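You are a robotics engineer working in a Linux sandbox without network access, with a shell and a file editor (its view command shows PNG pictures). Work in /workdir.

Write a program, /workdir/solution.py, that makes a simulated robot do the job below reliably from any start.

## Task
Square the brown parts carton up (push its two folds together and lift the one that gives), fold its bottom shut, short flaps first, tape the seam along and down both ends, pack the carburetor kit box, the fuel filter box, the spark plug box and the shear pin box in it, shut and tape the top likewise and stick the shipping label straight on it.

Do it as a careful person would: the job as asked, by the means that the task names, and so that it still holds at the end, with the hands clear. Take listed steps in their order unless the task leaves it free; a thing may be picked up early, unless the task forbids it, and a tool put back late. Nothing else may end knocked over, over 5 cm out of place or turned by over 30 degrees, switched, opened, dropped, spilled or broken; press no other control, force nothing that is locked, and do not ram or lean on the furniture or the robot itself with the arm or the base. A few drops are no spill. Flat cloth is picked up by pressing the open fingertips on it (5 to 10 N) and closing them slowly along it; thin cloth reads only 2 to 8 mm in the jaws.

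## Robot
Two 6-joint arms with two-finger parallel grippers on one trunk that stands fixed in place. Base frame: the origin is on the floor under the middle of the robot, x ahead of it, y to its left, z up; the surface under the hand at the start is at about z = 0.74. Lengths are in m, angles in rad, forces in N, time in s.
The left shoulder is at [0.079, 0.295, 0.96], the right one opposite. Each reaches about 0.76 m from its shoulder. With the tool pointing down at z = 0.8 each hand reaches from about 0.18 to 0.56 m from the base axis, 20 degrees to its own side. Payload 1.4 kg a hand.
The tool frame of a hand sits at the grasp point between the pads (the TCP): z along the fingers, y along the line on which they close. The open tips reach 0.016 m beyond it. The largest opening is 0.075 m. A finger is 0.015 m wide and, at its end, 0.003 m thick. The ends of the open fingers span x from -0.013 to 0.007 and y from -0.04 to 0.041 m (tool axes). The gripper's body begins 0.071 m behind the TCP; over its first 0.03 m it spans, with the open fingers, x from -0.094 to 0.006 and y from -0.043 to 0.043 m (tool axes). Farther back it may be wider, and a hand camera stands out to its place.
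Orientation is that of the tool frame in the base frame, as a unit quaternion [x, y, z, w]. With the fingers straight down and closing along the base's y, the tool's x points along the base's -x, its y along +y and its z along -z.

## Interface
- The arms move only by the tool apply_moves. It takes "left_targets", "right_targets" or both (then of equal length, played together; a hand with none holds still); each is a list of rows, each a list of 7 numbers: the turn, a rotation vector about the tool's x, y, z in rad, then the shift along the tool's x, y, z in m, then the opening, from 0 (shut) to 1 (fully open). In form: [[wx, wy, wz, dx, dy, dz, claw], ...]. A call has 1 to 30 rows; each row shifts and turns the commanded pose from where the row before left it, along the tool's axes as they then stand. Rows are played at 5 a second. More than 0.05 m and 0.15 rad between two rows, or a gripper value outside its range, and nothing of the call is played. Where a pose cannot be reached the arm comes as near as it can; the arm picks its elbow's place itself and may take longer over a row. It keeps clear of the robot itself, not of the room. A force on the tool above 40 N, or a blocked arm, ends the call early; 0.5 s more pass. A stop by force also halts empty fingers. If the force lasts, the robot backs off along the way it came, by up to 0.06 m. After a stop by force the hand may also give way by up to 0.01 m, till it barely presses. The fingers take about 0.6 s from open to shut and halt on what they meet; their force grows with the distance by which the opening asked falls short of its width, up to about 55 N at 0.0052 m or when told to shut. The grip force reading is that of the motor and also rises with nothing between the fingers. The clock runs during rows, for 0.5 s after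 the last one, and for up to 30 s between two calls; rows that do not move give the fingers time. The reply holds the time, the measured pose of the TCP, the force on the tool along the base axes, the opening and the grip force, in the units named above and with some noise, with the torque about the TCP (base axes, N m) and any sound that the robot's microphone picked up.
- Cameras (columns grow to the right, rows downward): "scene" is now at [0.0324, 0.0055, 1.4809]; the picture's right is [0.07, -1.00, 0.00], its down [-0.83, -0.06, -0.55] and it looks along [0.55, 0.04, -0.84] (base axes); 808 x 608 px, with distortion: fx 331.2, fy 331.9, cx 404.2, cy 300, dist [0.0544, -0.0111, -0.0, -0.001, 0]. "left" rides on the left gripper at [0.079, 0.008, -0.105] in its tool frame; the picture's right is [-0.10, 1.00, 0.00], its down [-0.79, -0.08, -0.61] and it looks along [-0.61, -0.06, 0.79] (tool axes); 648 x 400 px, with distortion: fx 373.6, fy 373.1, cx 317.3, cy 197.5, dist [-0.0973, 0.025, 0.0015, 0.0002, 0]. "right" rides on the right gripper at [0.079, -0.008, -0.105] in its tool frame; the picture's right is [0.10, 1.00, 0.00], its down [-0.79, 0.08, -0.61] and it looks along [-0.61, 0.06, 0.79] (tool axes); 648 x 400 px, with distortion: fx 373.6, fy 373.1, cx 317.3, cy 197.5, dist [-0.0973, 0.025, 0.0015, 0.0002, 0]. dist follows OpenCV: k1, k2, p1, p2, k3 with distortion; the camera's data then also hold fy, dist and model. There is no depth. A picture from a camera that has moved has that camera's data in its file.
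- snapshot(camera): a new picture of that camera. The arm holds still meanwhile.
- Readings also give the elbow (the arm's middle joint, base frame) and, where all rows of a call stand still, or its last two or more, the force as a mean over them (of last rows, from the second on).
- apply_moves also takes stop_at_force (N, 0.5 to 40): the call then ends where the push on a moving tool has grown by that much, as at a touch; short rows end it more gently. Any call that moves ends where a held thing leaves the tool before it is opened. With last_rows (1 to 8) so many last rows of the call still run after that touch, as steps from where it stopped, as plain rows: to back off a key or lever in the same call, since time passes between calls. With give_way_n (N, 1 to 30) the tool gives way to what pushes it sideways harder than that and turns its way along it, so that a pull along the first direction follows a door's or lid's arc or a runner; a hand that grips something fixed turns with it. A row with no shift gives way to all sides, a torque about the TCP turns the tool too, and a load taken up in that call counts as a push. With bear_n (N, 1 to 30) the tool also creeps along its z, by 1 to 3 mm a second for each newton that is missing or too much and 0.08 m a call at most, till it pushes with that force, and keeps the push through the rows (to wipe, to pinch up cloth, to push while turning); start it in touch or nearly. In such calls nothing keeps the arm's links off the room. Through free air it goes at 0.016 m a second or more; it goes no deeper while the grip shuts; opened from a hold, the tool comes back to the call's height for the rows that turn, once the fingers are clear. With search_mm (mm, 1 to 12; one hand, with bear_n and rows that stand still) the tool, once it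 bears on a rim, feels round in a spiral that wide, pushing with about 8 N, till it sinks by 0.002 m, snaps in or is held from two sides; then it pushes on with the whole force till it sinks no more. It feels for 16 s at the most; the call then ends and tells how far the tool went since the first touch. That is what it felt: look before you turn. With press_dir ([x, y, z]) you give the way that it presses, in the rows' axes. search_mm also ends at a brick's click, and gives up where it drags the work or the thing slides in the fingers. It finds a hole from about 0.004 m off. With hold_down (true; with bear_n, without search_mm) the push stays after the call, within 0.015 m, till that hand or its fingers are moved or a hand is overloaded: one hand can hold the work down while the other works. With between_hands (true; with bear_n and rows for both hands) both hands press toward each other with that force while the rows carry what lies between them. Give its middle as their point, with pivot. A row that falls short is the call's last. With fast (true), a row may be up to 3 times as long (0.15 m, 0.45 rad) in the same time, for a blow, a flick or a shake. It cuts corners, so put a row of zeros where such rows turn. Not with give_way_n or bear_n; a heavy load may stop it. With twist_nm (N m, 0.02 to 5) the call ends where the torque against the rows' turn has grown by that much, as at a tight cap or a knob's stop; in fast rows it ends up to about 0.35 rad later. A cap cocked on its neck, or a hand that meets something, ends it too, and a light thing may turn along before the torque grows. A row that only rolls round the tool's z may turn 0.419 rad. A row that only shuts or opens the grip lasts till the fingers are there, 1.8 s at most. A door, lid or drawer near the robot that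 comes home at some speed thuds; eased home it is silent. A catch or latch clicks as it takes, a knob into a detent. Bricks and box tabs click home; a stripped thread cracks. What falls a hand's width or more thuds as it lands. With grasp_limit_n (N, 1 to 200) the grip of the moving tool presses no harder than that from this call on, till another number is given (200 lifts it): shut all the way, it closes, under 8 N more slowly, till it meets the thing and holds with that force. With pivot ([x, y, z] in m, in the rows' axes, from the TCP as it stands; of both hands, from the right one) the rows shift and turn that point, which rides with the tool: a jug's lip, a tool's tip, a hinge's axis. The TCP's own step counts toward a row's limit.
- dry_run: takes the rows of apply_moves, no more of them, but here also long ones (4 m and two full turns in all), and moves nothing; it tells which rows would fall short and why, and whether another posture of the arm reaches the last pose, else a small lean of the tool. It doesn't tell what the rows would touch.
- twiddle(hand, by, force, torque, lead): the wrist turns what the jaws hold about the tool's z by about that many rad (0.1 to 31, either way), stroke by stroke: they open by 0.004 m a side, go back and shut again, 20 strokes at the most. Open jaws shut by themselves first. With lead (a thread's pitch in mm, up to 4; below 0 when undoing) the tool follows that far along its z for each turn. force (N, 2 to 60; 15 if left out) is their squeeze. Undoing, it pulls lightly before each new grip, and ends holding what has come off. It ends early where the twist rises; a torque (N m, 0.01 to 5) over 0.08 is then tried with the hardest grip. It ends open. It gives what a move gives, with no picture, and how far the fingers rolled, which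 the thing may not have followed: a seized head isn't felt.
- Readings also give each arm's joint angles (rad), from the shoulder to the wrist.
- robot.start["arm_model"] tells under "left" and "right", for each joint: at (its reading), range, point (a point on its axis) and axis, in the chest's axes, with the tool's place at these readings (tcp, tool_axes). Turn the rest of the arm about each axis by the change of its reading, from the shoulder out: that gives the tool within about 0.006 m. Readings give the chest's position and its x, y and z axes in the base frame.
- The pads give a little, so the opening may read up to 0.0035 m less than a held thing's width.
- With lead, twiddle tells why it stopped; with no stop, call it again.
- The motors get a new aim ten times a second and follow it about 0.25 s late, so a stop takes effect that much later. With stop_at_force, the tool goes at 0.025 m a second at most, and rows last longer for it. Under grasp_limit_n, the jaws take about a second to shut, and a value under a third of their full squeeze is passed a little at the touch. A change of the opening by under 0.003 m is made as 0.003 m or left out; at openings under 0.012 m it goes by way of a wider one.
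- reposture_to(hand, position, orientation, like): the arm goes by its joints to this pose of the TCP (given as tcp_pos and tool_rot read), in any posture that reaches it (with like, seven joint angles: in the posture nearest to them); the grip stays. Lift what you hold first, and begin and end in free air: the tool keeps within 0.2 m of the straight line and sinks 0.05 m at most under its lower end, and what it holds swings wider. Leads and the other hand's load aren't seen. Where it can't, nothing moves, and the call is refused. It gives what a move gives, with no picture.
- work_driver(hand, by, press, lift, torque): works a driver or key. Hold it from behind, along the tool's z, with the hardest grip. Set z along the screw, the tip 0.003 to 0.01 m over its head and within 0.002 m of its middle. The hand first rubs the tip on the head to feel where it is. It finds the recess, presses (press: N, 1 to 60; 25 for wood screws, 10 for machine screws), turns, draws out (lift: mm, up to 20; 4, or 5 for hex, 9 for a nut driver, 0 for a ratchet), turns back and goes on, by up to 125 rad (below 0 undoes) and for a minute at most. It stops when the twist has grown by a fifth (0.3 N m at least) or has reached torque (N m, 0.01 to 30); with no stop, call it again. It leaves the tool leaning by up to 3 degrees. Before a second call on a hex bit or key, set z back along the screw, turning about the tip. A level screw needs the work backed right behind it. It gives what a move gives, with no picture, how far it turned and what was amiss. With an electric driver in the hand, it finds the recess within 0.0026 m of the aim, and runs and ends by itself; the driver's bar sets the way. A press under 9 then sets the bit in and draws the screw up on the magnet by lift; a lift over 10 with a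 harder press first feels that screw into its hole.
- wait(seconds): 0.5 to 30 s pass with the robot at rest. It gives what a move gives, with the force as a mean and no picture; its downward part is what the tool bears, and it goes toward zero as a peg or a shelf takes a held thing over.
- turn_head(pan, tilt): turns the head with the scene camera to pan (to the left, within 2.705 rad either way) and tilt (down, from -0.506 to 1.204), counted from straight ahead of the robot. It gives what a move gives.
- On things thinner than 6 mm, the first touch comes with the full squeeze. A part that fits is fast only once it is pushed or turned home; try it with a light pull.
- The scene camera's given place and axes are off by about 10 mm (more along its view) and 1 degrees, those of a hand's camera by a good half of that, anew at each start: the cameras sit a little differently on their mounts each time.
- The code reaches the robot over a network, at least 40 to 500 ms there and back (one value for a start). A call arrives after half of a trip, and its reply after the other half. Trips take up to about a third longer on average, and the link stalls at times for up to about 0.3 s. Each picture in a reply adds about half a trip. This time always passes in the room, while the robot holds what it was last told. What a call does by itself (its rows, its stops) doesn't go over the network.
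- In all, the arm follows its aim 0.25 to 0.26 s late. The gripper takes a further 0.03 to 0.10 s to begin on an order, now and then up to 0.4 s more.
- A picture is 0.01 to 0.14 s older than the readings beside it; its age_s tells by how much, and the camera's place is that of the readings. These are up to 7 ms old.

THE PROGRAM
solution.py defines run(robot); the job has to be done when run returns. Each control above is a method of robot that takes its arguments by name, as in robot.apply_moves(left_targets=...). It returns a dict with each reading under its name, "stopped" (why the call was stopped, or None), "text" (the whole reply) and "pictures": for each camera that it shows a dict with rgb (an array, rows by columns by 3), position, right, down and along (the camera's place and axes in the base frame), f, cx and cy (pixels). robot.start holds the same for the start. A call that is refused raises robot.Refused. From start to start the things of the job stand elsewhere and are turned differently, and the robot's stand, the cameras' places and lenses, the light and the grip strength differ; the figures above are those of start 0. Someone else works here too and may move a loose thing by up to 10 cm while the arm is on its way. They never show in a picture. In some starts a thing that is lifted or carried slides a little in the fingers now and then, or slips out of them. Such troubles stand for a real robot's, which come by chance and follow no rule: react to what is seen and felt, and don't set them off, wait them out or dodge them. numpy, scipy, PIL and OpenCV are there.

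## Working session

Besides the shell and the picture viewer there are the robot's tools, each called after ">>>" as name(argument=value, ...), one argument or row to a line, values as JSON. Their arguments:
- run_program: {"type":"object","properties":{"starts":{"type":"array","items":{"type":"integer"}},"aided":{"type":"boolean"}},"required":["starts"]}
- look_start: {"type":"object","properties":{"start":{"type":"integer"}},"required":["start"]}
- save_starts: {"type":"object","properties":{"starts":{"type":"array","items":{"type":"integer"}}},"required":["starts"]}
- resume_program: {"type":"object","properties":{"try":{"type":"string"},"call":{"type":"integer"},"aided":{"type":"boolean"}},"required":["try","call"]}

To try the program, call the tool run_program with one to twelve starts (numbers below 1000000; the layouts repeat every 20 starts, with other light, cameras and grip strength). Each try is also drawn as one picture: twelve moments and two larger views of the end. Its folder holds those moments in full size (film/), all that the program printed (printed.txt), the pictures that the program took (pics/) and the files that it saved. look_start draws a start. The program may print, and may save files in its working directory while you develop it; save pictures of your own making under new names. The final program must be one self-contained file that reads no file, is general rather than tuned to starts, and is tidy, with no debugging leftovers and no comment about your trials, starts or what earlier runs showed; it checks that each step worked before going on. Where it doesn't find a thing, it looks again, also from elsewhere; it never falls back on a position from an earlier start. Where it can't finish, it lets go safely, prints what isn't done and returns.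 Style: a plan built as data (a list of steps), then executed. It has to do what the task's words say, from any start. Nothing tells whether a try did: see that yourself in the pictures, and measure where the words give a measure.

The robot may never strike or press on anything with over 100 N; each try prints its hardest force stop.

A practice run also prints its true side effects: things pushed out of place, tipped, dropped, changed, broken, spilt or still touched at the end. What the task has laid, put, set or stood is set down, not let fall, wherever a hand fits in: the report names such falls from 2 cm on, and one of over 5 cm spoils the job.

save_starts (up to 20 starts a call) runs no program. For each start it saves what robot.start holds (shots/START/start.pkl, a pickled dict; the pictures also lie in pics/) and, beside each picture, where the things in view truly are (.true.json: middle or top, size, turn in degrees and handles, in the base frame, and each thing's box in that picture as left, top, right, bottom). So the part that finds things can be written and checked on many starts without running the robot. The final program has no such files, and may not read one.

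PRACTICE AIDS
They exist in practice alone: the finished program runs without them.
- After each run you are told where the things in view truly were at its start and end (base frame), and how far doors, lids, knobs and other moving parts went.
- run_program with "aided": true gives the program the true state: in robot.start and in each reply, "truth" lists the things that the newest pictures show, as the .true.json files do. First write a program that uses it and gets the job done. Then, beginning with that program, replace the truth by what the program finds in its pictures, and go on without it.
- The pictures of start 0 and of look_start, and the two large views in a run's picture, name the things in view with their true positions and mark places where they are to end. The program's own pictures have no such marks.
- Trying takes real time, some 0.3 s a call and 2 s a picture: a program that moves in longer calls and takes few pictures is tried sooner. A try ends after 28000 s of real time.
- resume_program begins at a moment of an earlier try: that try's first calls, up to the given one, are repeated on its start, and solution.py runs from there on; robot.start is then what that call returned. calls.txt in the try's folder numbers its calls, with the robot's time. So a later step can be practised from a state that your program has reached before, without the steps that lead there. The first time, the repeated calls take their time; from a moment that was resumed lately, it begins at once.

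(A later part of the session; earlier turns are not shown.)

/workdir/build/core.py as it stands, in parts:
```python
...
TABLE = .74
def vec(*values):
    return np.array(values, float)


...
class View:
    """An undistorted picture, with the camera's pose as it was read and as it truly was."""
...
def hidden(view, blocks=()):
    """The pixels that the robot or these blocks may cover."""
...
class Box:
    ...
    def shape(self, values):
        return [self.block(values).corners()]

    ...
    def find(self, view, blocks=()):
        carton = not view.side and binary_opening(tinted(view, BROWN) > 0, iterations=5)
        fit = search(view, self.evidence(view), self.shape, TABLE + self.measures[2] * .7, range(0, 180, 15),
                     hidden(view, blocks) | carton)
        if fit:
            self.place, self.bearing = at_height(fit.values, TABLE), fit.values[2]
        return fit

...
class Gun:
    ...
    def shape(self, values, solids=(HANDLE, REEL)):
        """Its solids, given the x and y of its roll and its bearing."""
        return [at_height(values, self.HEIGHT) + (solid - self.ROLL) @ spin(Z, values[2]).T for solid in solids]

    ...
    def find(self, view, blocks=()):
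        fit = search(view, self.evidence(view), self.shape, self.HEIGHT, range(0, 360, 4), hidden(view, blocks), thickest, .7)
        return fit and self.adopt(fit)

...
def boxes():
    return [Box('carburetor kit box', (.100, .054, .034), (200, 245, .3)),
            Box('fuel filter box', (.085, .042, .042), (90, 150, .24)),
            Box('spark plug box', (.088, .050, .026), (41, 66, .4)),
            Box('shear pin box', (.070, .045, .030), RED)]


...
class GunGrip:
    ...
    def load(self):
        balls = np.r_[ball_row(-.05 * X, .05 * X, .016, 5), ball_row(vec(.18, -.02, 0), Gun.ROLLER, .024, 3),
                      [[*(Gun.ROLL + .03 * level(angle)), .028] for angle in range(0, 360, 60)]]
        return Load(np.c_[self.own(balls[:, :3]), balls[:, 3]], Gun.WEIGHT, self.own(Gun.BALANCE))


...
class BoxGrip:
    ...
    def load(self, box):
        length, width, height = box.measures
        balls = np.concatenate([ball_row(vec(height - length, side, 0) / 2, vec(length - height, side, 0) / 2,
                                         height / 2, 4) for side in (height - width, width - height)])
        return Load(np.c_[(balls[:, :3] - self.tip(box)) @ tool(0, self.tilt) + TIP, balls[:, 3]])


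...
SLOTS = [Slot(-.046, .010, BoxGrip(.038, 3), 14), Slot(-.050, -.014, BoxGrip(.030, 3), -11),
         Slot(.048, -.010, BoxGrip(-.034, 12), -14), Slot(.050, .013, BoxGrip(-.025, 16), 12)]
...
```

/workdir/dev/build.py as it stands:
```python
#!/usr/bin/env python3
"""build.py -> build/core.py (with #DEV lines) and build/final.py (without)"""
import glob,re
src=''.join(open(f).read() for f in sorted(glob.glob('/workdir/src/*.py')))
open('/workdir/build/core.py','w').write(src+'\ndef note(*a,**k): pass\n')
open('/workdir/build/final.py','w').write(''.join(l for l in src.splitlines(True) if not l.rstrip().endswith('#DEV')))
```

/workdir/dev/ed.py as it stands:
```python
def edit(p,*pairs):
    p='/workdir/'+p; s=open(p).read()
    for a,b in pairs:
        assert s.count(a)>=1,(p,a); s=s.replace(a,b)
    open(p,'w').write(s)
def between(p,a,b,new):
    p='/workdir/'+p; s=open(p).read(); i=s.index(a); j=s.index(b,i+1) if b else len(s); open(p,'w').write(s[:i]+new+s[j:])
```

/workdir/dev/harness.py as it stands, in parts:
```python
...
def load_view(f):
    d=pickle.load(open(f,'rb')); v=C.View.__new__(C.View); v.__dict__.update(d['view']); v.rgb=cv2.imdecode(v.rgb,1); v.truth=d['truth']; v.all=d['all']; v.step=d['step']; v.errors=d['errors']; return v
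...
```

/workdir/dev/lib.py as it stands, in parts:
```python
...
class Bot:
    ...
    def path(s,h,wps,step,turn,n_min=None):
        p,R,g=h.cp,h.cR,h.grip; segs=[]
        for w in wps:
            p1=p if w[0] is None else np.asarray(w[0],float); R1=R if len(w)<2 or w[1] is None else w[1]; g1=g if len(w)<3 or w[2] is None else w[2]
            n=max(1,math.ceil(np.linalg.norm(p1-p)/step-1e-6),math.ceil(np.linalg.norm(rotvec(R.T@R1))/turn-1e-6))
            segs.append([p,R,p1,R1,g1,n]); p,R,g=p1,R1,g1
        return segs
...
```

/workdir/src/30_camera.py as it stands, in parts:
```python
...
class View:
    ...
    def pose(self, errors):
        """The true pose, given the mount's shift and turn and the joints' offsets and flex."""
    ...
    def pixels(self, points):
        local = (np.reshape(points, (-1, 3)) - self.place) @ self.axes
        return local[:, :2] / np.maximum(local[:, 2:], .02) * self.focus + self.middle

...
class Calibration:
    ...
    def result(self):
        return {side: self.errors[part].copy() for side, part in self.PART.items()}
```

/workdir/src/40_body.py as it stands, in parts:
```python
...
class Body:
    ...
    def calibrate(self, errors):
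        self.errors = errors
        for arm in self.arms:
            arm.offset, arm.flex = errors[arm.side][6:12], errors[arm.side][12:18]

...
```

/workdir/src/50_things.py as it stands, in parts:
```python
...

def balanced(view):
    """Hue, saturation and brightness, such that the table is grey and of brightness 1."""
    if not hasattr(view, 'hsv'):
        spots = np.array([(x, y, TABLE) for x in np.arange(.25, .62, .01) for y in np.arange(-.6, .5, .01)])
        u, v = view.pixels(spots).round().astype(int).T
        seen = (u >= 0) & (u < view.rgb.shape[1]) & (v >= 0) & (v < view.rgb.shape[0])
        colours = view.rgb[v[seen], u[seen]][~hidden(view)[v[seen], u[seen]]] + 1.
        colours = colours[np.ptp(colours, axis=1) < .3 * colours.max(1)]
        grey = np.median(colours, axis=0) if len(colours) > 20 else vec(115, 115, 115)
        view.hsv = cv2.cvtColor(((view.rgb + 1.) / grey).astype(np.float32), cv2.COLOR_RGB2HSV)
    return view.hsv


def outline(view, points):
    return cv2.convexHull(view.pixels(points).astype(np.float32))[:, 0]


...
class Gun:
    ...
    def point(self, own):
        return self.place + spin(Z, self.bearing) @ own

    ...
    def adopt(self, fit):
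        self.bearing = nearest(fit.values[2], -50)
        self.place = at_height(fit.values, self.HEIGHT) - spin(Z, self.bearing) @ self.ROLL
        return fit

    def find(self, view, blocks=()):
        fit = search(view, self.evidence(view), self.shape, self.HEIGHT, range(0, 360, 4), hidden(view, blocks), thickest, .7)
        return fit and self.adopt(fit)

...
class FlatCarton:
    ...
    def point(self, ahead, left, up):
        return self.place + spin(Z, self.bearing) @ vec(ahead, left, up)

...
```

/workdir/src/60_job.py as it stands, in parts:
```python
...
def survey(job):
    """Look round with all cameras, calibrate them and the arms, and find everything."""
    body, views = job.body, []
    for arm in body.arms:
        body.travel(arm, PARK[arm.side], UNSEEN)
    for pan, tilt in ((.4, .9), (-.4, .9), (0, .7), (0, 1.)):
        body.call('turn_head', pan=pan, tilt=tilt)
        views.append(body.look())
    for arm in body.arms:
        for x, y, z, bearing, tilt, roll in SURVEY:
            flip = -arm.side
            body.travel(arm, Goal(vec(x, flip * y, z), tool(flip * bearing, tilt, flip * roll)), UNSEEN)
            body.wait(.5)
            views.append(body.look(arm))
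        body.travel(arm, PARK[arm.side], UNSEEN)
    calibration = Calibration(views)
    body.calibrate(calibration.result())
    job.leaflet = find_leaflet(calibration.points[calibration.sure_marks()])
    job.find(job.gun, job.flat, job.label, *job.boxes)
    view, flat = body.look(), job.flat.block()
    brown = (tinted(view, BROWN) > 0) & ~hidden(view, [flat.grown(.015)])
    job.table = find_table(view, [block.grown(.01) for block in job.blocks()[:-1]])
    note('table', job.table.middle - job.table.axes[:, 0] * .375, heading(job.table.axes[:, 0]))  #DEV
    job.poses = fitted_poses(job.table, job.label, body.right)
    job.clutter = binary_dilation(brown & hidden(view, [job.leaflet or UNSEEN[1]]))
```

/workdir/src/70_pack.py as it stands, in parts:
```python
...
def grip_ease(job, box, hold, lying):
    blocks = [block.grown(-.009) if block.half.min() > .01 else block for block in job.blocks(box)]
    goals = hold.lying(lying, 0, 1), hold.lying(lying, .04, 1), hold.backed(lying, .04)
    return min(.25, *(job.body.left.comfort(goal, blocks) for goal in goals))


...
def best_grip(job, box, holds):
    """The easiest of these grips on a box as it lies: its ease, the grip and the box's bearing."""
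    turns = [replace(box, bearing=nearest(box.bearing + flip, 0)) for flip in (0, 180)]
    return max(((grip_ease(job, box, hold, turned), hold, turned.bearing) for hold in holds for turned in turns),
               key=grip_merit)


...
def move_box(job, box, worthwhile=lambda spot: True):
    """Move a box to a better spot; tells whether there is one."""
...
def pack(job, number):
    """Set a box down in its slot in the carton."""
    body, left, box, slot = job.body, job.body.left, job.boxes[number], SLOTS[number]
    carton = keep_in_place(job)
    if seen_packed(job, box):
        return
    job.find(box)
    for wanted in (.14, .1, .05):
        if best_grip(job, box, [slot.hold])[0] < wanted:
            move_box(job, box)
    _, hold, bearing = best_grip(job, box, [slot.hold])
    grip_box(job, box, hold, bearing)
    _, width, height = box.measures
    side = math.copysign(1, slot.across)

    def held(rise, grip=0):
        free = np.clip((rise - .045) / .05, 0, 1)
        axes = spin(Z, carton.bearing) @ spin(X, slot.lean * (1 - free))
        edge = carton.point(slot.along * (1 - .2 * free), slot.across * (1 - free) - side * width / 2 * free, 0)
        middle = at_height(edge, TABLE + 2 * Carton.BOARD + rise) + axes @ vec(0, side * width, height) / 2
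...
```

View /workdir/pics/a.png

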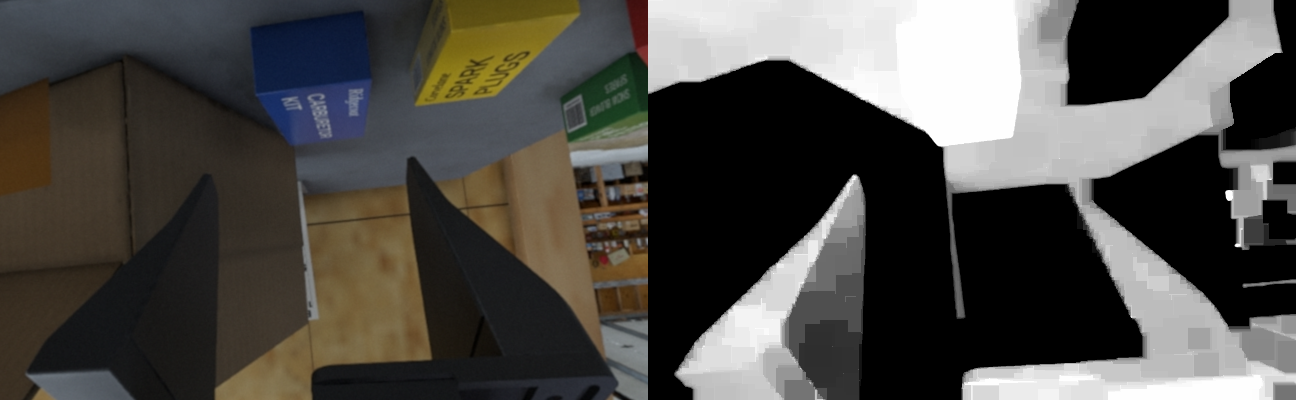

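```bash
cd /workdir; cat src/30_camera.py | sed -n 1,62p; grep -n "def look" -A16 src/40_body.py; dev/py <<'EOF'
import harness as H, numpy as np, glob
C=H.C
def grey(view):
    spots = np.array([(x, y, C.TABLE) for x in np.arange(.25, .62, .01) for y in np.arange(-.6, .5, .01)])
    u, v = view.pixels(spots).round().astype(int).T
    seen = (u >= 0) & (u < view.rgb.shape[1]) & (v >= 0) & (v < view.rgb.shape[0])
    colours = view.rgb[v[seen], u[seen]][~C.hidden(view)[v[seen], u[seen]]] + 1.
    colours = colours[np.ptp(colours, axis=1) < .3 * colours.max(1)]
    return (np.median(colours, axis=0) if len(colours) > 20 else np.full(3,115.)),len(colours)
for run in ('110_start26','109_start70','109_start75','109_start79'):
  for cam in ('left','right'):
    out=[]
    for f in sorted(glob.glob(f'runs/{run}/v*_{cam}.pkl'),key=lambda f:int(f.split('/v')[1].split('_')[0])):
        g,n=grey(H.load_view(f)); out.append(f"{f.split('/v')[1].split('_')[0]}:{g.mean():.0f}/{(g[0]-g[2])/g.mean()*100:+.0f}")
    print(run,cam,*out)
EOF
```

```text
# ---------------------------------------------------------------------------------------------
# Cameras, and their calibration together with the arms
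# ---------------------------------------------------------------------------------------------

class View:
    """An undistorted picture, with the camera's pose as it was read and as it truly was."""

    def __init__(self, picture, arm=None):
        self.focus, self.middle = vec(picture['f'], picture['fy']), vec(picture['cx'], picture['cy'])
        lens = np.r_[np.c_[np.diag(self.focus), self.middle], [Z]]
        straight = cv2.initUndistortRectifyMap(lens, np.array(picture['dist'], float), None, lens,
                                               picture['rgb'].shape[1::-1], cv2.CV_32FC1)
        self.rgb = cv2.remap(picture['rgb'], *straight, cv2.INTER_CUBIC)
        self.robot = np.zeros((0, 4))
        self.told = np.array(picture['position']), np.c_[picture['right'], picture['down'], picture['along']]
        self.place, self.axes = self.told
        self.side = arm.side if arm else 0
        if arm:
            self.reading = arm.reading
            self.strain = weight_torque(arm.side, arm.reading) - arm.torque()
            self.hand = chain(arm.side, arm.reading)[:2]

    def pose(self, errors):
        """The true pose, given the mount's shift and turn and the joints' offsets and flex."""
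        place, axes = self.told
        if self.side:
            point, turn = chain(self.side, self.reading + errors[6:12] + errors[12:18] * self.strain)[:2]
            change = turn @ self.hand[1].T
            place, axes = point + change @ (place - self.hand[0]), change @ axes
        return place + axes @ errors[:3], axes @ from_rotvec(errors[3:6])

    def pixels(self, points):
        local = (np.reshape(points, (-1, 3)) - self.place) @ self.axes
        return local[:, :2] / np.maximum(local[:, 2:], .02) * self.focus + self.middle

    def slopes(self, pixels):
        return (np.reshape(pixels, (-1, 2)) - self.middle) / self.focus

    def on_level(self, pixels, z):
        """Where the rays of these pixels meet the level plane at height z."""
        slopes = self.slopes(pixels)
        rays = np.c_[slopes, np.ones(len(slopes))] @ self.axes.T
        return self.place + rays * (z - self.place[2]) / np.minimum(rays[:, 2:], -.01)


def features(view):
    grey = cv2.cvtColor(view.rgb, cv2.COLOR_RGB2GRAY)
    keys, looks = cv2.SIFT_create(1500, contrastThreshold=.02).detectAndCompute(grey, None)
    if len(keys) < 10:
        return np.zeros((0, 2)), np.zeros((0, 128), np.float32)
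    return view.slopes(np.array([key.pt for key in keys]) - .25), np.sqrt(looks / looks.sum(1, keepdims=True))


def matches(first, second):
    """Index pairs of the features that two pictures share."""
    (slopes_a, looks_a), (slopes_b, looks_b) = first, second
    if min(len(looks_a), len(looks_b)) < 10:
        return []
    unlike = 1 - looks_a @ looks_b.T
    rows, best = np.arange(len(unlike)), unlike.argmin(1)
    two = np.partition(unlike, 1, axis=1)
    moved = np.linalg.norm(slopes_a - slopes_b[best], axis=1) > .007
39:    def look(self, arm=None):
40-        """A picture from the head, or from a hand."""
41-        camera = arm.name if arm else 'scene'
42-        view = View(self.call('snapshot', camera=camera)['pictures'][camera], arm)
43-        view.place, view.axes = view.pose(self.errors[view.side])
44-        view.robot = np.concatenate([each.balls()[:FINGER_BALLS if each is arm else None] for each in self.arms])
45-        return view
46-
47-    def play(self, tracks, **options):
48-        """Send {arm: [(TCP, axes, grip), ...]} as rows."""
49-        count = max(map(len, tracks.values()))
50-        tracks = {arm: [(*arm.aim, arm.grip), *track, *track[-1:] * (count - len(track))] for arm, track in tracks.items()}
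51-        for start in range(0, count, 30):
52-            parts = {arm: track[start:start + 31] for arm, track in tracks.items()}
53-            reply = self.call('apply_moves', **options, **{arm.name + '_targets': as_rows(part) for arm, part in parts.items()})
54-            shortfalls = re.findall(r'(left|right) hand out of reach.*row (\d+).*short by ([\d.]+) m', reply['text'])
55-            for arm, part in parts.items():
110_start26 left 013:87/-13 016:94/-14 019:96/-15 022:97/-12 025:115/+0 028:95/-15 031:81/-14 034:92/-15 076:114/-7 079:133/-8 100:80/-15 103:76/-14 123:85/-13 126:91/-13 549:70/-14 552:73/-14 571:45/+29 582:51/+29 593:50/+30 604:47/+30
110_start26 right 038:122/-11 041:140/-11 044:130/-12 047:138/-12 050:115/+0 053:121/-12 056:116/-13 059:108/-13 187:118/-4 190:113/-2 311:188/+0 315:115/+0 331:115/+0 356:115/+0 381:167/-6 385:115/+0
109_start70 left 013:206/-12 016:204/-17 019:181/-18 022:199/-20 025:115/+0 028:183/-18 031:197/-19 034:214/-18 068:173/-14 071:154/-15 091:145/-10 094:126/-6 114:162/-19 117:170/-20 462:173/-19 465:167/-16 481:140/+22 484:125/+26 493:162/-18 496:159/-19 512:81/+25 515:140/+8 524:159/-17 527:153/-16 543:85/+26 546:134/+28 555:157/-18 558:184/-18 574:116/+6 577:137/+28
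109_start70 right 038:138/-11 041:139/-10 044:127/-10 047:140/-12 050:115/+0 053:152/-10 056:146/-12 059:136/-11 177:118/-5 180:117/-8 276:133/-7 280:168/-7 293:133/-7 297:148/-12 655:140/-9 659:150/-13 730:157/-11 734:149/-12 764:141/-8 771:125/-7 773:118/-11 775:150/-9 794:99/-6
109_start75 left 013:157/+1 016:179/+1 019:150/+1 022:166/+1 025:115/+0 028:163/+1 031:170/+1 034:175/-1 069:144/+2 072:135/+1 092:135/+4 095:115/+4 478:143/+1 481:151/+1 497:86/+5 500:64/+15 509:147/+2 512:137/+1 528:84/+8 531:152/+3 540:137/+1 543:153/+3 559:45/+31 562:207/+5 571:135/+2 574:150/+2 604:156/+2 607:138/+2 623:109/+4 626:246/+3
109_start75 right 038:136/-4 041:150/-5 044:139/-4 047:149/-7 050:115/+0 053:147/-5 056:172/-6 059:136/-6 154:85/+6 157:103/-3 259:147/-6 263:150/-7 292:142/-6 296:164/-8 720:142/-6 724:162/-9 794:157/-4 798:166/-7 828:134/-7 835:124/-10 837:116/-7 839:138/-7 858:107/-4
109_start79 left 013:106/+6 016:107/+6 019:107/+4 022:119/+5 025:115/+0 028:114/+4 031:108/+6 034:117/+8 069:104/+2 072:92/+5 092:108/+6 095:95/+7 439:96/-2 442:95/-2 461:92/-3 464:96/-4 480:71/+29 483:121/+11 492:96/+3 495:88/+5 511:56/+20 514:109/+9 525:104/+0 528:105/+0 544:86/+27 547:112/+13
109_start79 right 038:93/+2 041:103/+2 044:118/+1 047:116/+4 050:115/+0 053:125/+4 056:117/+5 059:83/+1 153:121/+5 156:115/+5 254:111/+11 258:119/+9 271:104/+8 275:113/+4 624:107/+2 628:121/+1 698:118/+3 702:119/+6 732:122/+2 739:117/+2 741:126/+1 743:123/+2 762:96/-3
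```

```bash
cd /workdir; grep -h "find tape gun (" runs/109*/log.txt runs/110*/log.txt runs/106*/log.txt runs/105*/log.txt | awk '{s=$NF; sub(/\)/,"",s); print int(s/5)*5}' | sort -n | uniq -c | tr '\n' ';'; echo; grep "find tape gun (" runs/109*/log.txt runs/110*/log.txt runs/106*/log.txt runs/105*/log.txt | awk '{s=$NF; sub(/\)/,"",s); if (s<70) print}' | cut -c6-110; cat dev/harness.py | sed -n '/^def run/,$p'; sed -n 1,37p src/40_body.py
```

```text
      1 35;      2 40;      3 45;     12 70;      1 75;     17 95;    214 100;
109_start70/log.txt:    find tape gun ([360,-324,769] -104.9 84 100)
109_start70/log.txt:    find tape gun ([359,-322,769] -105.2 85 100)
109_start70/log.txt:    find tape gun ([360,-323,769] -105.3 84 100)
109_start70/log.txt:    find tape gun ([359,-323,769] -104.3 84 100)
109_start70/log.txt:    find tape gun ([238,-416,769] -5.6 86 100)
109_start71/log.txt:    find tape gun ([289,-383,769] 3.6 86 100)
109_start71/log.txt:    find tape gun ([290,-383,769] 3.3 86 100)
109_start71/log.txt:    find tape gun ([290,-382,769] 2.9 86 100)
109_start71/log.txt:    find tape gun ([380,-313,769] -87.6 82 100)
109_start71/log.txt:    find tape gun ([380,-312,769] -87.6 82 100)
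109_start71/log.txt:    find tape gun ([380,-312,769] -87.6 82 100)
109_start71/log.txt:    find tape gun ([380,-313,769] -87.6 82 100)
109_start71/log.txt:    find tape gun ([288,-381,769] 2.9 86 100)
109_start72/log.txt:    find tape gun ([258,-534,769] 6.5 87 100)
109_start72/log.txt:    find tape gun ([258,-534,769] 6.6 87 100)
109_start72/log.txt:    find tape gun ([258,-534,769] 6.7 87 100)
109_start72/log.txt:    find tape gun ([447,-504,769] -129.7 82 100)
109_start72/log.txt:    find tape gun ([446,-510,769] -129.7 83 100)
109_start72/log.txt:    find tape gun ([446,-510,769] -129.8 83 100)
109_start72/log.txt:    find tape gun ([453,-508,769] -130.7 82 100)
109_start72/log.txt:    find tape gun ([264,-544,769] 8.4 86 100)
109_start73/log.txt:    find tape gun ([304,-396,769] 3.1 88 100)
109_start73/log.txt:    find tape gun ([303,-395,769] 3.0 88 100)
109_start73/log.txt:    find tape gun ([303,-396,769] 3.0 88 100)
109_start73/log.txt:    find tape gun ([371,-311,769] -84.3 83 100)
109_start73/log.txt:    find tape gun ([373,-303,769] -85.0 82 100)
109_start73/log.txt:    find tape gun ([373,-302,769] -85.0 82 100)
109_start73/log.txt:    find tape gun ([372,-304,769] -85.2 81 100)
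109_start73/log.txt:    find tape gun ([304,-393,769] 4.7 88 100)
109_start75/log.txt:    find tape gun ([347,-440,769] -19.1 85 100)
109_start75/log.txt:    find tape gun ([347,-439,769] -19.0 85 100)
109_start75/log.txt:    find tape gun ([347,-439,769] -19.2 85 100)
109_start75/log.txt:    find tape gun ([416,-339,769] -98.9 84 100)
109_start75/log.txt:    find tape gun ([417,-335,769] -99.1 84 100)
109_start75/log.txt:    find tape gun ([417,-335,769] -99.3 84 100)
109_start75/log.txt:    find tape gun ([417,-336,769] -99.0 84 100)
109_start75/log.txt:    find tape gun ([345,-437,769] -19.4 84 100)
109_start76/log.txt:    find tape gun ([307,-339,769] -86.5 83 100)
109_start76/log.txt:    find tape gun ([306,-331,769] -85.8 83 100)
109_start76/log.txt:    find tape gun ([306,-331,769] -85.7 83 100)
109_start76/log.txt:    find tape gun ([305,-337,769] -85.0 83 100)
109_start76/log.txt:    find tape gun ([247,-476,769] 4.5 86 100)
109_start77/log.txt:    find tape gun ([283,-409,769] -22.0 83 100)
109_start77/log.txt:    find tape gun ([283,-408,769] -22.1 82 100)
109_start77/log.txt:    find tape gun ([283,-409,769] -22.0 82 100)
109_start77/log.txt:    find tape gun ([380,-364,769] -98.6 79 100)
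109_start77/log.txt:    find tape gun ([381,-356,769] -99.4 78 100)
109_start77/log.txt:    find tape gun ([381,-356,769] -99.3 79 100)
109_start77/log.txt:    find tape gun ([381,-361,769] -99.0 78 100)
109_start77/log.txt:    find tape gun ([278,-406,769] -18.8 83 100)
109_start78/log.txt:    find tape gun ([347,-325,769] -22.8 82 100)
109_start78/log.txt:    find tape gun ([347,-325,769] -22.7 82 100)
109_start78/log.txt:    find tape gun ([347,-325,769] -22.9 83 100)
109_start78/log.txt:    find tape gun ([425,-317,769] -101.3 79 100)
109_start78/log.txt:    find tape gun ([426,-315,769] -101.6 79 100)
109_start78/log.txt:    find tape gun ([426,-315,769] -101.6 79 100)
109_start78/log.txt:    find tape gun ([431,-311,769] -101.3 79 100)
109_start78/log.txt:    find tape gun ([346,-325,769] -22.5 82 100)
109_start79/log.txt:    find tape gun ([280,-448,769] 3.8 87 100)
109_start79/log.txt:    find tape gun ([280,-447,769] 3.6 87 100)
109_start79/log.txt:    find tape gun ([280,-448,769] 3.6 87 100)
109_start79/log.txt:    find tape gun ([386,-312,769] -95.3 80 100)
109_start79/log.txt:    find tape gun ([388,-313,769] -95.6 80 100)
109_start79/log.txt:    find tape gun ([389,-313,769] -96.3 80 100)
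109_start79/log.txt:    find tape gun ([388,-315,769] -96.4 80 100)
109_start79/log.txt:    find tape gun ([280,-441,769] 3.6 87 100)
109_start87/log.txt:    find tape gun ([445,-585,769] 1.6 87 100)
109_start87/log.txt:    find tape gun ([445,-585,769] 1.5 87 100)
109_start87/log.txt:    find tape gun ([445,-586,769] 1.6 87 100)
109_start87/log.txt:    find tape gun ([511,-420,769] -96.5 80 100)
109_start87/log.txt:    find tape gun ([511,-417,769] -97.1 80 100)
109_start87/log.txt:    find tape gun ([511,-417,769] -97.1 80 100)
109_start87/log.txt:    find tape gun ([513,-416,769] -97.1 80 100)
109_start87/log.txt:    find tape gun ([448,-585,769] 3.9 87 100)
110_start26/log.txt:    find tape gun ([-4,-776,769] 91.3 79 43)
110_start26/log.txt:    find tape gun ([90,-634,769] -185.6 83 100)
110_start26/log.txt:    find tape gun ([35,-759,769] 111.2 76 38)
110_start26/log.txt:    find tape gun ([10,-771,769] 98.6 78 42)
110_start26/log.txt:    find tape gun ([90,-635,769] -186.0 83 100)
110_start46/log.txt:    find tape gun ([133,-621,769] -185.6 82 100)
110_start46/log.txt:    find tape gun ([129,-623,769] -185.6 82 100)
110_start46/log.txt:    find tape gun ([129,-623,769] -185.8 81 100)
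110_start46/log.txt:    find tape gun ([134,-624,769] -185.5 82 100)
110_start46/log.txt:    find tape gun ([-12,-546,769] -36.9 86 100)
110_start86/log.txt:    find tape gun ([112,-631,769] -187.3 83 100)
110_start86/log.txt:    find tape gun ([114,-628,769] -186.5 83 100)
110_start86/log.txt:    find tape gun ([115,-629,769] -186.7 84 100)
110_start86/log.txt:    find tape gun ([105,-628,769] -187.7 83 100)
110_start86/log.txt:    find tape gun ([106,-628,769] -188.1 84 100)
110_start86/log.txt:    find tape gun ([111,-599,769] -178.3 81 100)
110_start86/log.txt:    find tape gun ([112,-599,769] -178.4 80 100)
110_start86/log.txt:    find tape gun ([118,-628,769] -186.4 83 100)
110_start86/log.txt:    find tape gun ([-25,-554,769] -37.4 86 100)
106_start46/log.txt:    find tape gun ([-17,-528,769] -35.4 87 49)
106_start46/log.txt:    find tape gun ([-17,-528,769] -35.3 89 48)
106_start46/log.txt:    find tape gun ([-18,-528,769] -35.2 89 49)
106_start54/log.txt:    find tape gun ([249,-456,769] 3.6 87 100)
106_start54/log.txt:    find tape gun ([249,-455,769] 3.3 87 100)
106_start54/log.txt:    find tape gun ([249,-455,769] 3.3 87 100)
106_start54/log.txt:    find tape gun ([338,-317,769] -86.3 82 100)
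106_start54/log.txt:    find tape gun ([342,-323,769] -86.3 81 100)
106_start54/log.txt:    find tape gun ([342,-323,769] -86.5 81 100)
106_start54/log.txt:    find tape gun ([341,-319,769] -86.0 82 100)
106_start54/log.txt:    find tape gun ([248,-446,769] 4.5 87 100)
106_start67/log.txt:    find tape gun ([447,-584,769] 1.7 86 100)
106_start67/log.txt:    find tape gun ([447,-584,769] 1.9 86 100)
106_start67/log.txt:    find tape gun ([447,-584,769] 1.6 86 100)
106_start67/log.txt:    find tape gun ([501,-423,769] -97.6 81 100)
106_start67/log.txt:    find tape gun ([502,-432,769] -98.1 79 100)
106_start67/log.txt:    find tape gun ([502,-432,769] -98.1 79 100)
106_start67/log.txt:    find tape gun ([501,-431,769] -97.1 80 100)
106_start67/log.txt:    find tape gun ([447,-573,769] 2.5 86 100)
106_start68/log.txt:    find tape gun ([338,-441,769] 1.4 84 100)
106_start68/log.txt:    find tape gun ([338,-441,769] 1.4 84 100)
106_start68/log.txt:    find tape gun ([339,-441,769] 1.3 84 100)
106_start68/log.txt:    find tape gun ([387,-366,769] -86.7 80 100)
106_start68/log.txt:    find tape gun ([391,-370,769] -87.3 80 100)
106_start68/log.txt:    find tape gun ([392,-370,769] -87.3 80 100)
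106_start68/log.txt:    find tape gun ([391,-372,769] -87.3 80 100)
106_start68/log.txt:    find tape gun ([336,-429,769] 2.6 84 100)
105_start40/log.txt:    find tape gun ([283,-379,769] -6.0 84 100)
105_start40/log.txt:    find tape gun ([283,-379,769] -6.2 84 100)
105_start40/log.txt:    find tape gun ([283,-379,769] -5.9 84 100)
105_start40/log.txt:    find tape gun ([400,-324,769] -105.3 83 100)
105_start40/log.txt:    find tape gun ([403,-319,769] -105.5 82 100)
105_start40/log.txt:    find tape gun ([402,-319,769] -105.4 82 100)
105_start40/log.txt:    find tape gun ([402,-319,769] -105.3 82 100)
105_start40/log.txt:    find tape gun ([401,-318,769] -105.4 82 100)
105_start40/log.txt:    find tape gun ([269,-379,769] -6.3 85 100)
105_start41/log.txt:    find tape gun ([389,-460,769] 829m 86 100)
105_start41/log.txt:    find tape gun ([389,-460,769] 668m 87 100)
105_start41/log.txt:    find tape gun ([389,-460,769] 1.2 86 100)
105_start41/log.txt:    find tape gun ([457,-336,769] -89.6 81 100)
105_start41/log.txt:    find tape gun ([459,-330,769] -89.6 80 100)
105_start41/log.txt:    find tape gun ([459,-330,769] -89.6 80 100)
105_start41/log.txt:    find tape gun ([458,-327,769] -89.5 79 100)
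105_start41/log.txt:    find tape gun ([377,-451,769] 539m 85 100)
105_start42/log.txt:    find tape gun ([340,-421,769] -1.7 85 100)
105_start42/log.txt:    find tape gun ([339,-421,769] -1.6 85 100)
105_start42/log.txt:    find tape gun ([340,-421,769] -1.9 85 100)
105_start42/log.txt:    find tape gun ([438,-318,769] -93.5 81 100)
105_start42/log.txt:    find tape gun ([437,-314,769] -93.9 80 100)
105_start42/log.txt:    find tape gun ([436,-314,769] -93.8 80 100)
105_start42/log.txt:    find tape gun ([437,-316,769] -94.0 80 100)
105_start42/log.txt:    find tape gun ([337,-414,769] -2.8 86 100)
105_start43/log.txt:    find tape gun ([261,-404,769] -4.1 86 100)
105_start43/log.txt:    find tape gun ([261,-404,769] -4.0 86 100)
105_start43/log.txt:    find tape gun ([261,-404,769] -4.3 86 100)
105_start43/log.txt:    find tape gun ([327,-266,769] -84.5 82 100)
105_start43/log.txt:    find tape gun ([327,-264,769] -84.8 84 100)
105_start43/log.txt:    find tape gun ([327,-264,769] -84.7 83 100)
105_start43/log.txt:    find tape gun ([327,-268,769] -84.6 83 100)
105_start43/log.txt:    find tape gun ([261,-399,769] -4.3 86 100)
105_start44/log.txt:    find tape gun ([331,-363,769] 1.1 84 100)
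105_start44/log.txt:    find tape gun ([331,-362,769] 926m 84 100)
105_start44/log.txt:    find tape gun ([331,-362,769] 931m 84 100)
105_start44/log.txt:    find tape gun ([425,-319,769] -88.2 80 100)
105_start44/log.txt:    find tape gun ([419,-317,769] -91.7 80 100)
105_start44/log.txt:    find tape gun ([419,-317,769] -91.6 80 100)
105_start44/log.txt:    find tape gun ([418,-317,769] -89.0 81 100)
105_start44/log.txt:    find tape gun ([418,-317,769] -89.2 82 100)
105_start44/log.txt:    find tape gun ([420,-310,769] -89.2 81 100)
105_start44/log.txt:    find tape gun ([420,-311,769] -89.3 81 100)
105_start44/log.txt:    find tape gun ([320,-355,769] 645m 84 100)
105_start45/log.txt:    find tape gun ([346,-504,769] 2.7 87 100)
105_start45/log.txt:    find tape gun ([346,-504,769] 2.7 87 100)
105_start45/log.txt:    find tape gun ([346,-504,769] 2.7 87 100)
105_start45/log.txt:    find tape gun ([416,-351,769] -88.7 81 100)
105_start45/log.txt:    find tape gun ([418,-355,769] -88.1 81 100)
105_start45/log.txt:    find tape gun ([417,-356,769] -87.9 81 100)
105_start45/log.txt:    find tape gun ([414,-354,769] -88.4 82 100)
105_start45/log.txt:    find tape gun ([342,-496,769] 713m 86 100)
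105_start47/log.txt:    find tape gun ([440,-585,769] 900m 86 100)
105_start48/log.txt:    find tape gun ([340,-443,769] 2.1 85 100)
105_start48/log.txt:    find tape gun ([340,-443,769] 2.5 85 100)
105_start48/log.txt:    find tape gun ([340,-443,769] 2.5 85 100)
105_start48/log.txt:    find tape gun ([407,-332,769] -84.8 80 100)
105_start48/log.txt:    find tape gun ([409,-328,769] -84.9 81 100)
105_start48/log.txt:    find tape gun ([409,-329,769] -84.7 81 100)
105_start48/log.txt:    find tape gun ([411,-331,769] -84.7 81 100)
105_start48/log.txt:    find tape gun ([411,-332,769] -84.7 81 100)
105_start48/log.txt:    find tape gun ([336,-433,769] 4.9 86 100)
105_start49/log.txt:    find tape gun ([307,-530,769] -5.7 86 100)
105_start49/log.txt:    find tape gun ([307,-529,769] -6.0 86 100)
105_start49/log.txt:    find tape gun ([308,-529,769] -6.0 86 100)
105_start49/log.txt:    find tape gun ([412,-387,769] -91.8 81 100)
105_start49/log.txt:    find tape gun ([417,-389,769] -92.5 82 100)
105_start49/log.txt:    find tape gun ([418,-389,769] -93.0 81 100)
105_start49/log.txt:    find tape gun ([405,-378,769] -92.2 82 100)
105_start49/log.txt:    find tape gun ([405,-378,769] -92.3 82 100)
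105_start49/log.txt:    find tape gun ([417,-388,769] -92.5 82 100)
105_start49/log.txt:    find tape gun ([306,-523,769] -1.7 87 100)
105_start51/log.txt:    find tape gun ([286,-381,769] 3.0 86 100)
105_start51/log.txt:    find tape gun ([287,-381,769] 2.6 87 100)
105_start51/log.txt:    find tape gun ([287,-381,769] 2.7 87 100)
105_start51/log.txt:    find tape gun ([396,-325,769] -97.7 80 100)
105_start51/log.txt:    find tape gun ([396,-326,769] -98.1 80 100)
105_start51/log.txt:    find tape gun ([398,-327,769] -98.9 79 100)
105_start51/log.txt:    find tape gun ([398,-323,769] -98.4 80 100)
105_start51/log.txt:    find tape gun ([278,-371,769] 2.2 86 100)
105_start52/log.txt:    find tape gun ([260,-538,769] 7.4 87 100)
105_start52/log.txt:    find tape gun ([260,-538,769] 7.1 87 100)
105_start52/log.txt:    find tape gun ([260,-537,769] 7.2 87 100)
105_start52/log.txt:    find tape gun ([407,-508,769] -130.7 82 100)
105_start52/log.txt:    find tape gun ([410,-504,769] -132.1 82 100)
105_start52/log.txt:    find tape gun ([409,-504,769] -131.8 82 100)
105_start52/log.txt:    find tape gun ([410,-504,769] -131.7 83 100)
105_start52/log.txt:    find tape gun ([253,-526,769] 7.9 86 100)
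105_start53/log.txt:    find tape gun ([300,-394,769] 2.4 85 100)
105_start53/log.txt:    find tape gun ([300,-394,769] 2.4 85 100)
105_start53/log.txt:    find tape gun ([300,-394,769] 2.3 85 100)
105_start53/log.txt:    find tape gun ([346,-312,769] -88.0 79 100)
105_start53/log.txt:    find tape gun ([346,-311,769] -87.2 80 100)
105_start53/log.txt:    find tape gun ([346,-311,769] -87.2 80 100)
105_start53/log.txt:    find tape gun ([344,-303,769] -88.3 80 100)
105_start53/log.txt:    find tape gun ([344,-302,769] -88.4 80 100)
105_start53/log.txt:    find tape gun ([344,-303,769] -88.1 80 100)
105_start53/log.txt:    find tape gun ([344,-303,769] -88.4 81 100)
105_start53/log.txt:    find tape gun ([346,-303,769] -88.4 80 100)
105_start53/log.txt:    find tape gun ([288,-385,769] 2.3 85 100)
def run(robot,resume=None,stop=None,plan=None,after=None,strict=False,first=None):
    """resume: checkpoint file; stop: index of the first step that is not run"""
    C.print=lambda *a:log('  print:',' '.join(a)[:120])
    S.f=open('log.txt','a'); patch(); take(robot.start); k=0; S.strict=strict
    if plan: C.PLAN=plan
    shutil.copy('/workdir/build/core.py','core_used.py')
    resume=resume or auto(robot)
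    if resume:
        job,k,S.n,T=pickle.load(open(resume,'rb')); S.truth={**T,**S.truth}; job.body.robot=robot
        for n,x in vars(C.Job(job.body)).items(): vars(job).setdefault(n,x)
        for a in job.body.arms:
            for n,x in vars(C.Arm(a.name,a.side)).items(): vars(a).setdefault(n,x)
            if isinstance(a.load,np.ndarray): a.load=C.TAPING_GRIP.load()
        old=[a.point() for a in job.body.arms]
        if 'left_tcp_pos' in robot.start:
            for a in job.body.arms: a.read(robot.start)
        log('resumed',resume,S.n,[I((a.point()-p)*1e3) for a,p in zip(job.body.arms,old)],'|',cstr(S.fresh))
    else: job=C.Job(C.Body(robot))
    if first is not None: k=first
    S.job=job; t0=time.time(); end='done'; troubles=C.Counter(); fresh=True
    while True:
        if not fresh: r=job.body.call('wait',seconds=.5); print(f'ck{k:02d}_{S.n}.pkl',r['t'],*r['left_tcp_pos'],*r['right_tcp_pos'],file=open('marks.txt','a'))
        fresh=False; job.view=None; job.body.robot=None; pickle.dump((job,k,S.n,S.truth),open(f'ck{k:02d}_{S.n}.pkl','wb')); job.body.robot=robot
        if k==len(C.PLAN) or (stop is not None and k>=stop): break
        S.k=k; S.step=C.PLAN[k].what; log(f'== {k} {S.step} (call {S.n}, t {S.t:.0f})')
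        try: k=C.carry_out(job,k,troubles)
        except Exception as e:
            end=f'FAIL {k} {e!r}'; log(end); log('  @',' < '.join(f'{f.name}:{f.lineno}' for f in traceback.extract_tb(e.__traceback__)[::-1][:5])); break
        if k is None: end=f'FAIL {S.k}'; break
    try:
        if after and end=='done': after(job)
    except Exception as e: end=f'FAIL after: {e!r}'; log(end); log('  @',' < '.join(f'{f.name}:{f.lineno}' for f in traceback.extract_tb(e.__traceback__)[::-1][:5]))
    try: job.body.look(); job.body.call('turn_head',pan=2.6,tilt=-.5)
    except Exception: pass
    log('END',end,f't {S.t:.0f} real {time.time()-t0:.0f}')
# ---------------------------------------------------------------------------------------------
# Moving and looking
# ---------------------------------------------------------------------------------------------

class Body:
    """The robot, commanded in true places."""

    def __init__(self, robot):
        self.robot = robot
        self.left, self.right = self.arms = Arm('left', 1), Arm('right', -1)
        self.errors = {side: Calibration.USUAL[part] for side, part in Calibration.PART.items()}
        self.heard = ''
        for arm in self.arms:
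            arm.read(robot.start)
            arm.relax(robot.start)

    def call(self, name, **arguments):
        try:
            reply = getattr(self.robot, name)(**arguments)
        except self.robot.Refused as refusal:
            raise Trouble(f'the robot refused a move ({refusal})') from refusal
        if 'left_tcp_pos' in reply:
            for arm in self.arms:
                arm.read(reply)
        self.heard += ''.join(line for line in reply['text'].splitlines() if 'heard' in line)
        return reply

    def other(self, arm):
        return self.right if arm is self.left else self.left

    def wait(self, seconds):
        self.call('wait', seconds=seconds)

    def calibrate(self, errors):
        self.errors = errors
        for arm in self.arms:
            arm.offset, arm.flex = errors[arm.side][6:12], errors[arm.side][12:18]
```

```bash
cd /workdir; dev/py <<'EOF'
from ed import *
between('src/50_things.py','def balanced(','def outline(','''def table_colour(view, leeway):
    """The colour of the table in a picture: that of the pixels there which are about as grey as the camera shows grey."""
    spots = np.array([(x, y, TABLE) for x in np.arange(.25, .62, .01) for y in np.arange(-.6, .5, .01)])
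    u, v = view.pixels(spots).round().astype(int).T
    seen = (u >= 0) & (u < view.rgb.shape[1]) & (v >= 0) & (v < view.rgb.shape[0])
    colours = (view.rgb[v[seen], u[seen]][~hidden(view)[v[seen], u[seen]]] + 1.) / view.cast
    colours = colours[np.ptp(colours, axis=1) < leeway * colours.max(1)]
    return view.cast * (np.median(colours, axis=0) if len(colours) > 20 else 115)


def colour_cast(views):
    """How a camera shows grey."""
    return np.median([colour / colour.mean() for colour in (table_colour(view, .3) for view in views)], axis=0)


def balanced(view):
    """Hue, saturation and brightness, such that the table is grey and of brightness 1."""
    if view.hsv is None:
        view.hsv = cv2.cvtColor(((view.rgb + 1.) / table_colour(view, .2)).astype(np.float32), cv2.COLOR_RGB2HSV)
    return view.hsv


''')
edit('src/50_things.py',('''thickest, .7)
        return fit and self.adopt(fit)''','''thickest, .7)
        return self.adopt(fit) if fit and fit.seen > .6 else None'''))
edit('src/30_camera.py',('''        self.robot = np.zeros((0, 4))
''','''        self.robot, self.cast, self.hsv = np.zeros((0, 4)), np.ones(3), None
'''))
edit('src/40_body.py',('''        self.heard = ''
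        for arm''','''        self.casts = {side: np.ones(3) for side in self.errors}
        self.heard = ''
        for arm'''),
('''        view.place, view.axes = view.pose(self.errors[view.side])
''','''        view.place, view.axes = view.pose(self.errors[view.side])
        view.cast = self.casts[view.side]
'''))
edit('src/60_job.py',('''    body.calibrate(calibration.result())
''','''    body.calibrate(calibration.result())
    body.casts = {side: colour_cast([view for view in views if view.side == side]) for side in body.casts}
'''))
edit('src/70_pack.py',('''    for wanted in (.14, .1, .05):
        if best_grip(job, box, [slot.hold])[0] < wanted:
            move_box(job, box)
''','''    for wanted in (.14, .1, .05):
        ease = best_grip(job, box, [slot.hold])[0]
        if ease < wanted:
            move_box(job, box, lambda spot: ease < .02 or grip_ease(job, box, slot.hold, spot) > ease + .05)
'''))
edit('dev/harness.py',('''        old=[a.point() for a in job.body.arms]
''','''        if not hasattr(job.body,'casts'):
            import glob,os
            vs=[load_view(f) for f in sorted(glob.glob(os.path.dirname(resume)+'/v*.pkl'))[:20]]; job.body.casts={s:C.colour_cast([v for v in vs if v.side==s]) if any(v.side==s for v in vs) else np.ones(3) for s in (0,1,-1)}
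        old=[a.point() for a in job.body.arms]
'''))
EOF
grep -n "def load_view" -A8 dev/harness.py; grep -n "hsv" src/*.py dev/harness.py dev/views.py
```

```text
113:def load_view(f):
114-    d=pickle.load(open(f,'rb')); v=C.View.__new__(C.View); v.__dict__.update(d['view']); v.rgb=cv2.imdecode(v.rgb,1); v.truth=d['truth']; v.all=d['all']; v.step=d['step']; v.errors=d['errors']; return v
115-def trouble(e):
116-    log('TROUBLE',S.k,repr(e)[:230]); log('  @',' < '.join(f'{f.name}:{f.lineno}' for f in traceback.extract_tb(e.__traceback__)[::-1][:5]))
117-    try: S.job.body.look()
118-    except Exception: pass
119-    if S.strict: raise RuntimeError('stop at trouble')
120-S.trouble=trouble
121-def run(robot,resume=None,stop=None,plan=None,after=None,strict=False,first=None):
src/30_camera.py:14:        self.robot, self.cast, self.hsv = np.zeros((0, 4)), np.ones(3), None
src/50_things.py:29:    if view.hsv is None:
src/50_things.py:30:        view.hsv = cv2.cvtColor(((view.rgb + 1.) / table_colour(view, .2)).astype(np.float32), cv2.COLOR_RGB2HSV)
src/50_things.py:31:    return view.hsv
```

```bash
cd /workdir; dev/py <<'EOF'
from ed import *
edit('dev/harness.py',("v=C.View.__new__(C.View); v.__dict__.update(d['view']);","v=C.View.__new__(C.View); v.cast=np.ones(3); v.__dict__.update(d['view']); v.hsv=None;"))
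EOF
python3 dev/build.py; dev/py <<'EOF'
import harness as H, numpy as np, glob, pickle
C=H.C; C.note=lambda *a:None
for run in ('110_start26','109_start70','109_start75','109_start79','109_start87'):
    fs=sorted(glob.glob(f'runs/{run}/v*.pkl'),key=lambda f:int(f.split('/v')[1].split('_')[0]))
    vs=[H.load_view(f) for f in fs[:20]]
    casts={s:C.colour_cast([v for v in vs if v.side==s]) for s in (0,1,-1)}
    print(run,{s:c.round(2).tolist() for s,c in casts.items()})
    out=[];d0=[]
    for f in fs[20:]:
        v=H.load_view(f); a=C.table_colour(v,.3); v.cast=casts[v.side]; b=C.table_colour(v,.2)
        ch=lambda g:(g[0]-g[2])/g.mean()*100
        if abs(a.mean()-b.mean())>8 or abs(ch(a)-ch(b))>4: out.append(f"{f.split('/v')[1][:5]}:{a.mean():.0f}/{ch(a):+.0f}>{b.mean():.0f}/{ch(b):+.0f}")
    print('  ',*out)
    if run=='110_start26':
        v=H.load_view('runs/110_start26/v571_left.pkl'); v.cast=casts[1]
        j=pickle.load(open('runs/110_start26/ck18_577.pkl','rb'))[0]; b=j.boxes[0]
        s=C.replace(b); f=s.find(v); print(f and (f.quality,s.place-b.place,s.bearing))
        print(C.best_grip(j,b,[C.SLOTS[0].hold])[0])
        s=C.replace(b,place=C.vec(.45,.125,.74),bearing=-45); print(C.best_grip(j,s,[C.SLOTS[0].hold])[0])
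EOF
```

```text
110_start26 {0: [0.97, 0.99, 1.04], 1: [0.93, 0.99, 1.07], -1: [0.95, 0.99, 1.06]}
   164_s:115/+2>125/+0 187_r:118/-4>124/-11 190_r:113/-2>117/-11 315_r:115/+0>115/-11 331_r:115/+0>115/-11 356_r:115/+0>115/-11 385_r:115/+0>115/-11 571_l:45/+29>72/-15 582_l:51/+29>80/-15 593_l:50/+30>79/-15 604_l:47/+30>75/-15
(np.float64(0.8979431158350556), array([0.003, 0.01 , 0.   ]), np.float64(137.2497809376651))
-0.12374501277307298
-0.05061092590565128
109_start70 {0: [0.93, 0.99, 1.08], 1: [0.91, 1.0, 1.09], -1: [0.95, 0.99, 1.06]}
   091_l:145/-10>148/-16 094_l:126/-6>132/-13 177_r:118/-5>124/-11 188_s:88/+1>89/-15 190_s:93/-4>92/-11 193_s:92/-3>91/-11 196_s:93/-9>93/-13 413_s:86/-7>91/-14 430_s:83/-11>87/-16 481_l:140/+22>104/-12 484_l:125/+26>230/-16 512_l:81/+25>96/-10 515_l:140/+8>211/-16 543_l:85/+26>115/-18 546_l:134/+28>248/-8 574_l:116/+6>128/-16 577_l:137/+28>225/-15
109_start75 {0: [0.96, 1.01, 1.04], 1: [1.01, 1.0, 1.0], -1: [0.98, 1.0, 1.03]}
   154_r:85/+6>72/+6 157_r:103/-3>104/-10 165_s:109/-2>110/-6 411_s:111/-1>115/-9 424_s:111/-6>114/-10 497_l:86/+5>71/-1 528_l:84/+8>96/+6 559_l:45/+31>115/+1
109_start79 {0: [0.99, 1.02, 0.99], 1: [1.02, 1.01, 0.97], -1: [1.01, 1.01, 0.99]}
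   480_l:71/+29>46/+2 511_l:56/+20>57/+4 544_l:86/+27>115/+5
109_start87 {0: [1.03, 1.01, 0.97], 1: [0.99, 1.03, 0.98], -1: [1.0, 1.01, 0.99]}
   674_l:63/+2>73/+10 705_l:84/+9>118/-1 736_l:84/+22>112/+3 948_r:52/+21>90/+4
```

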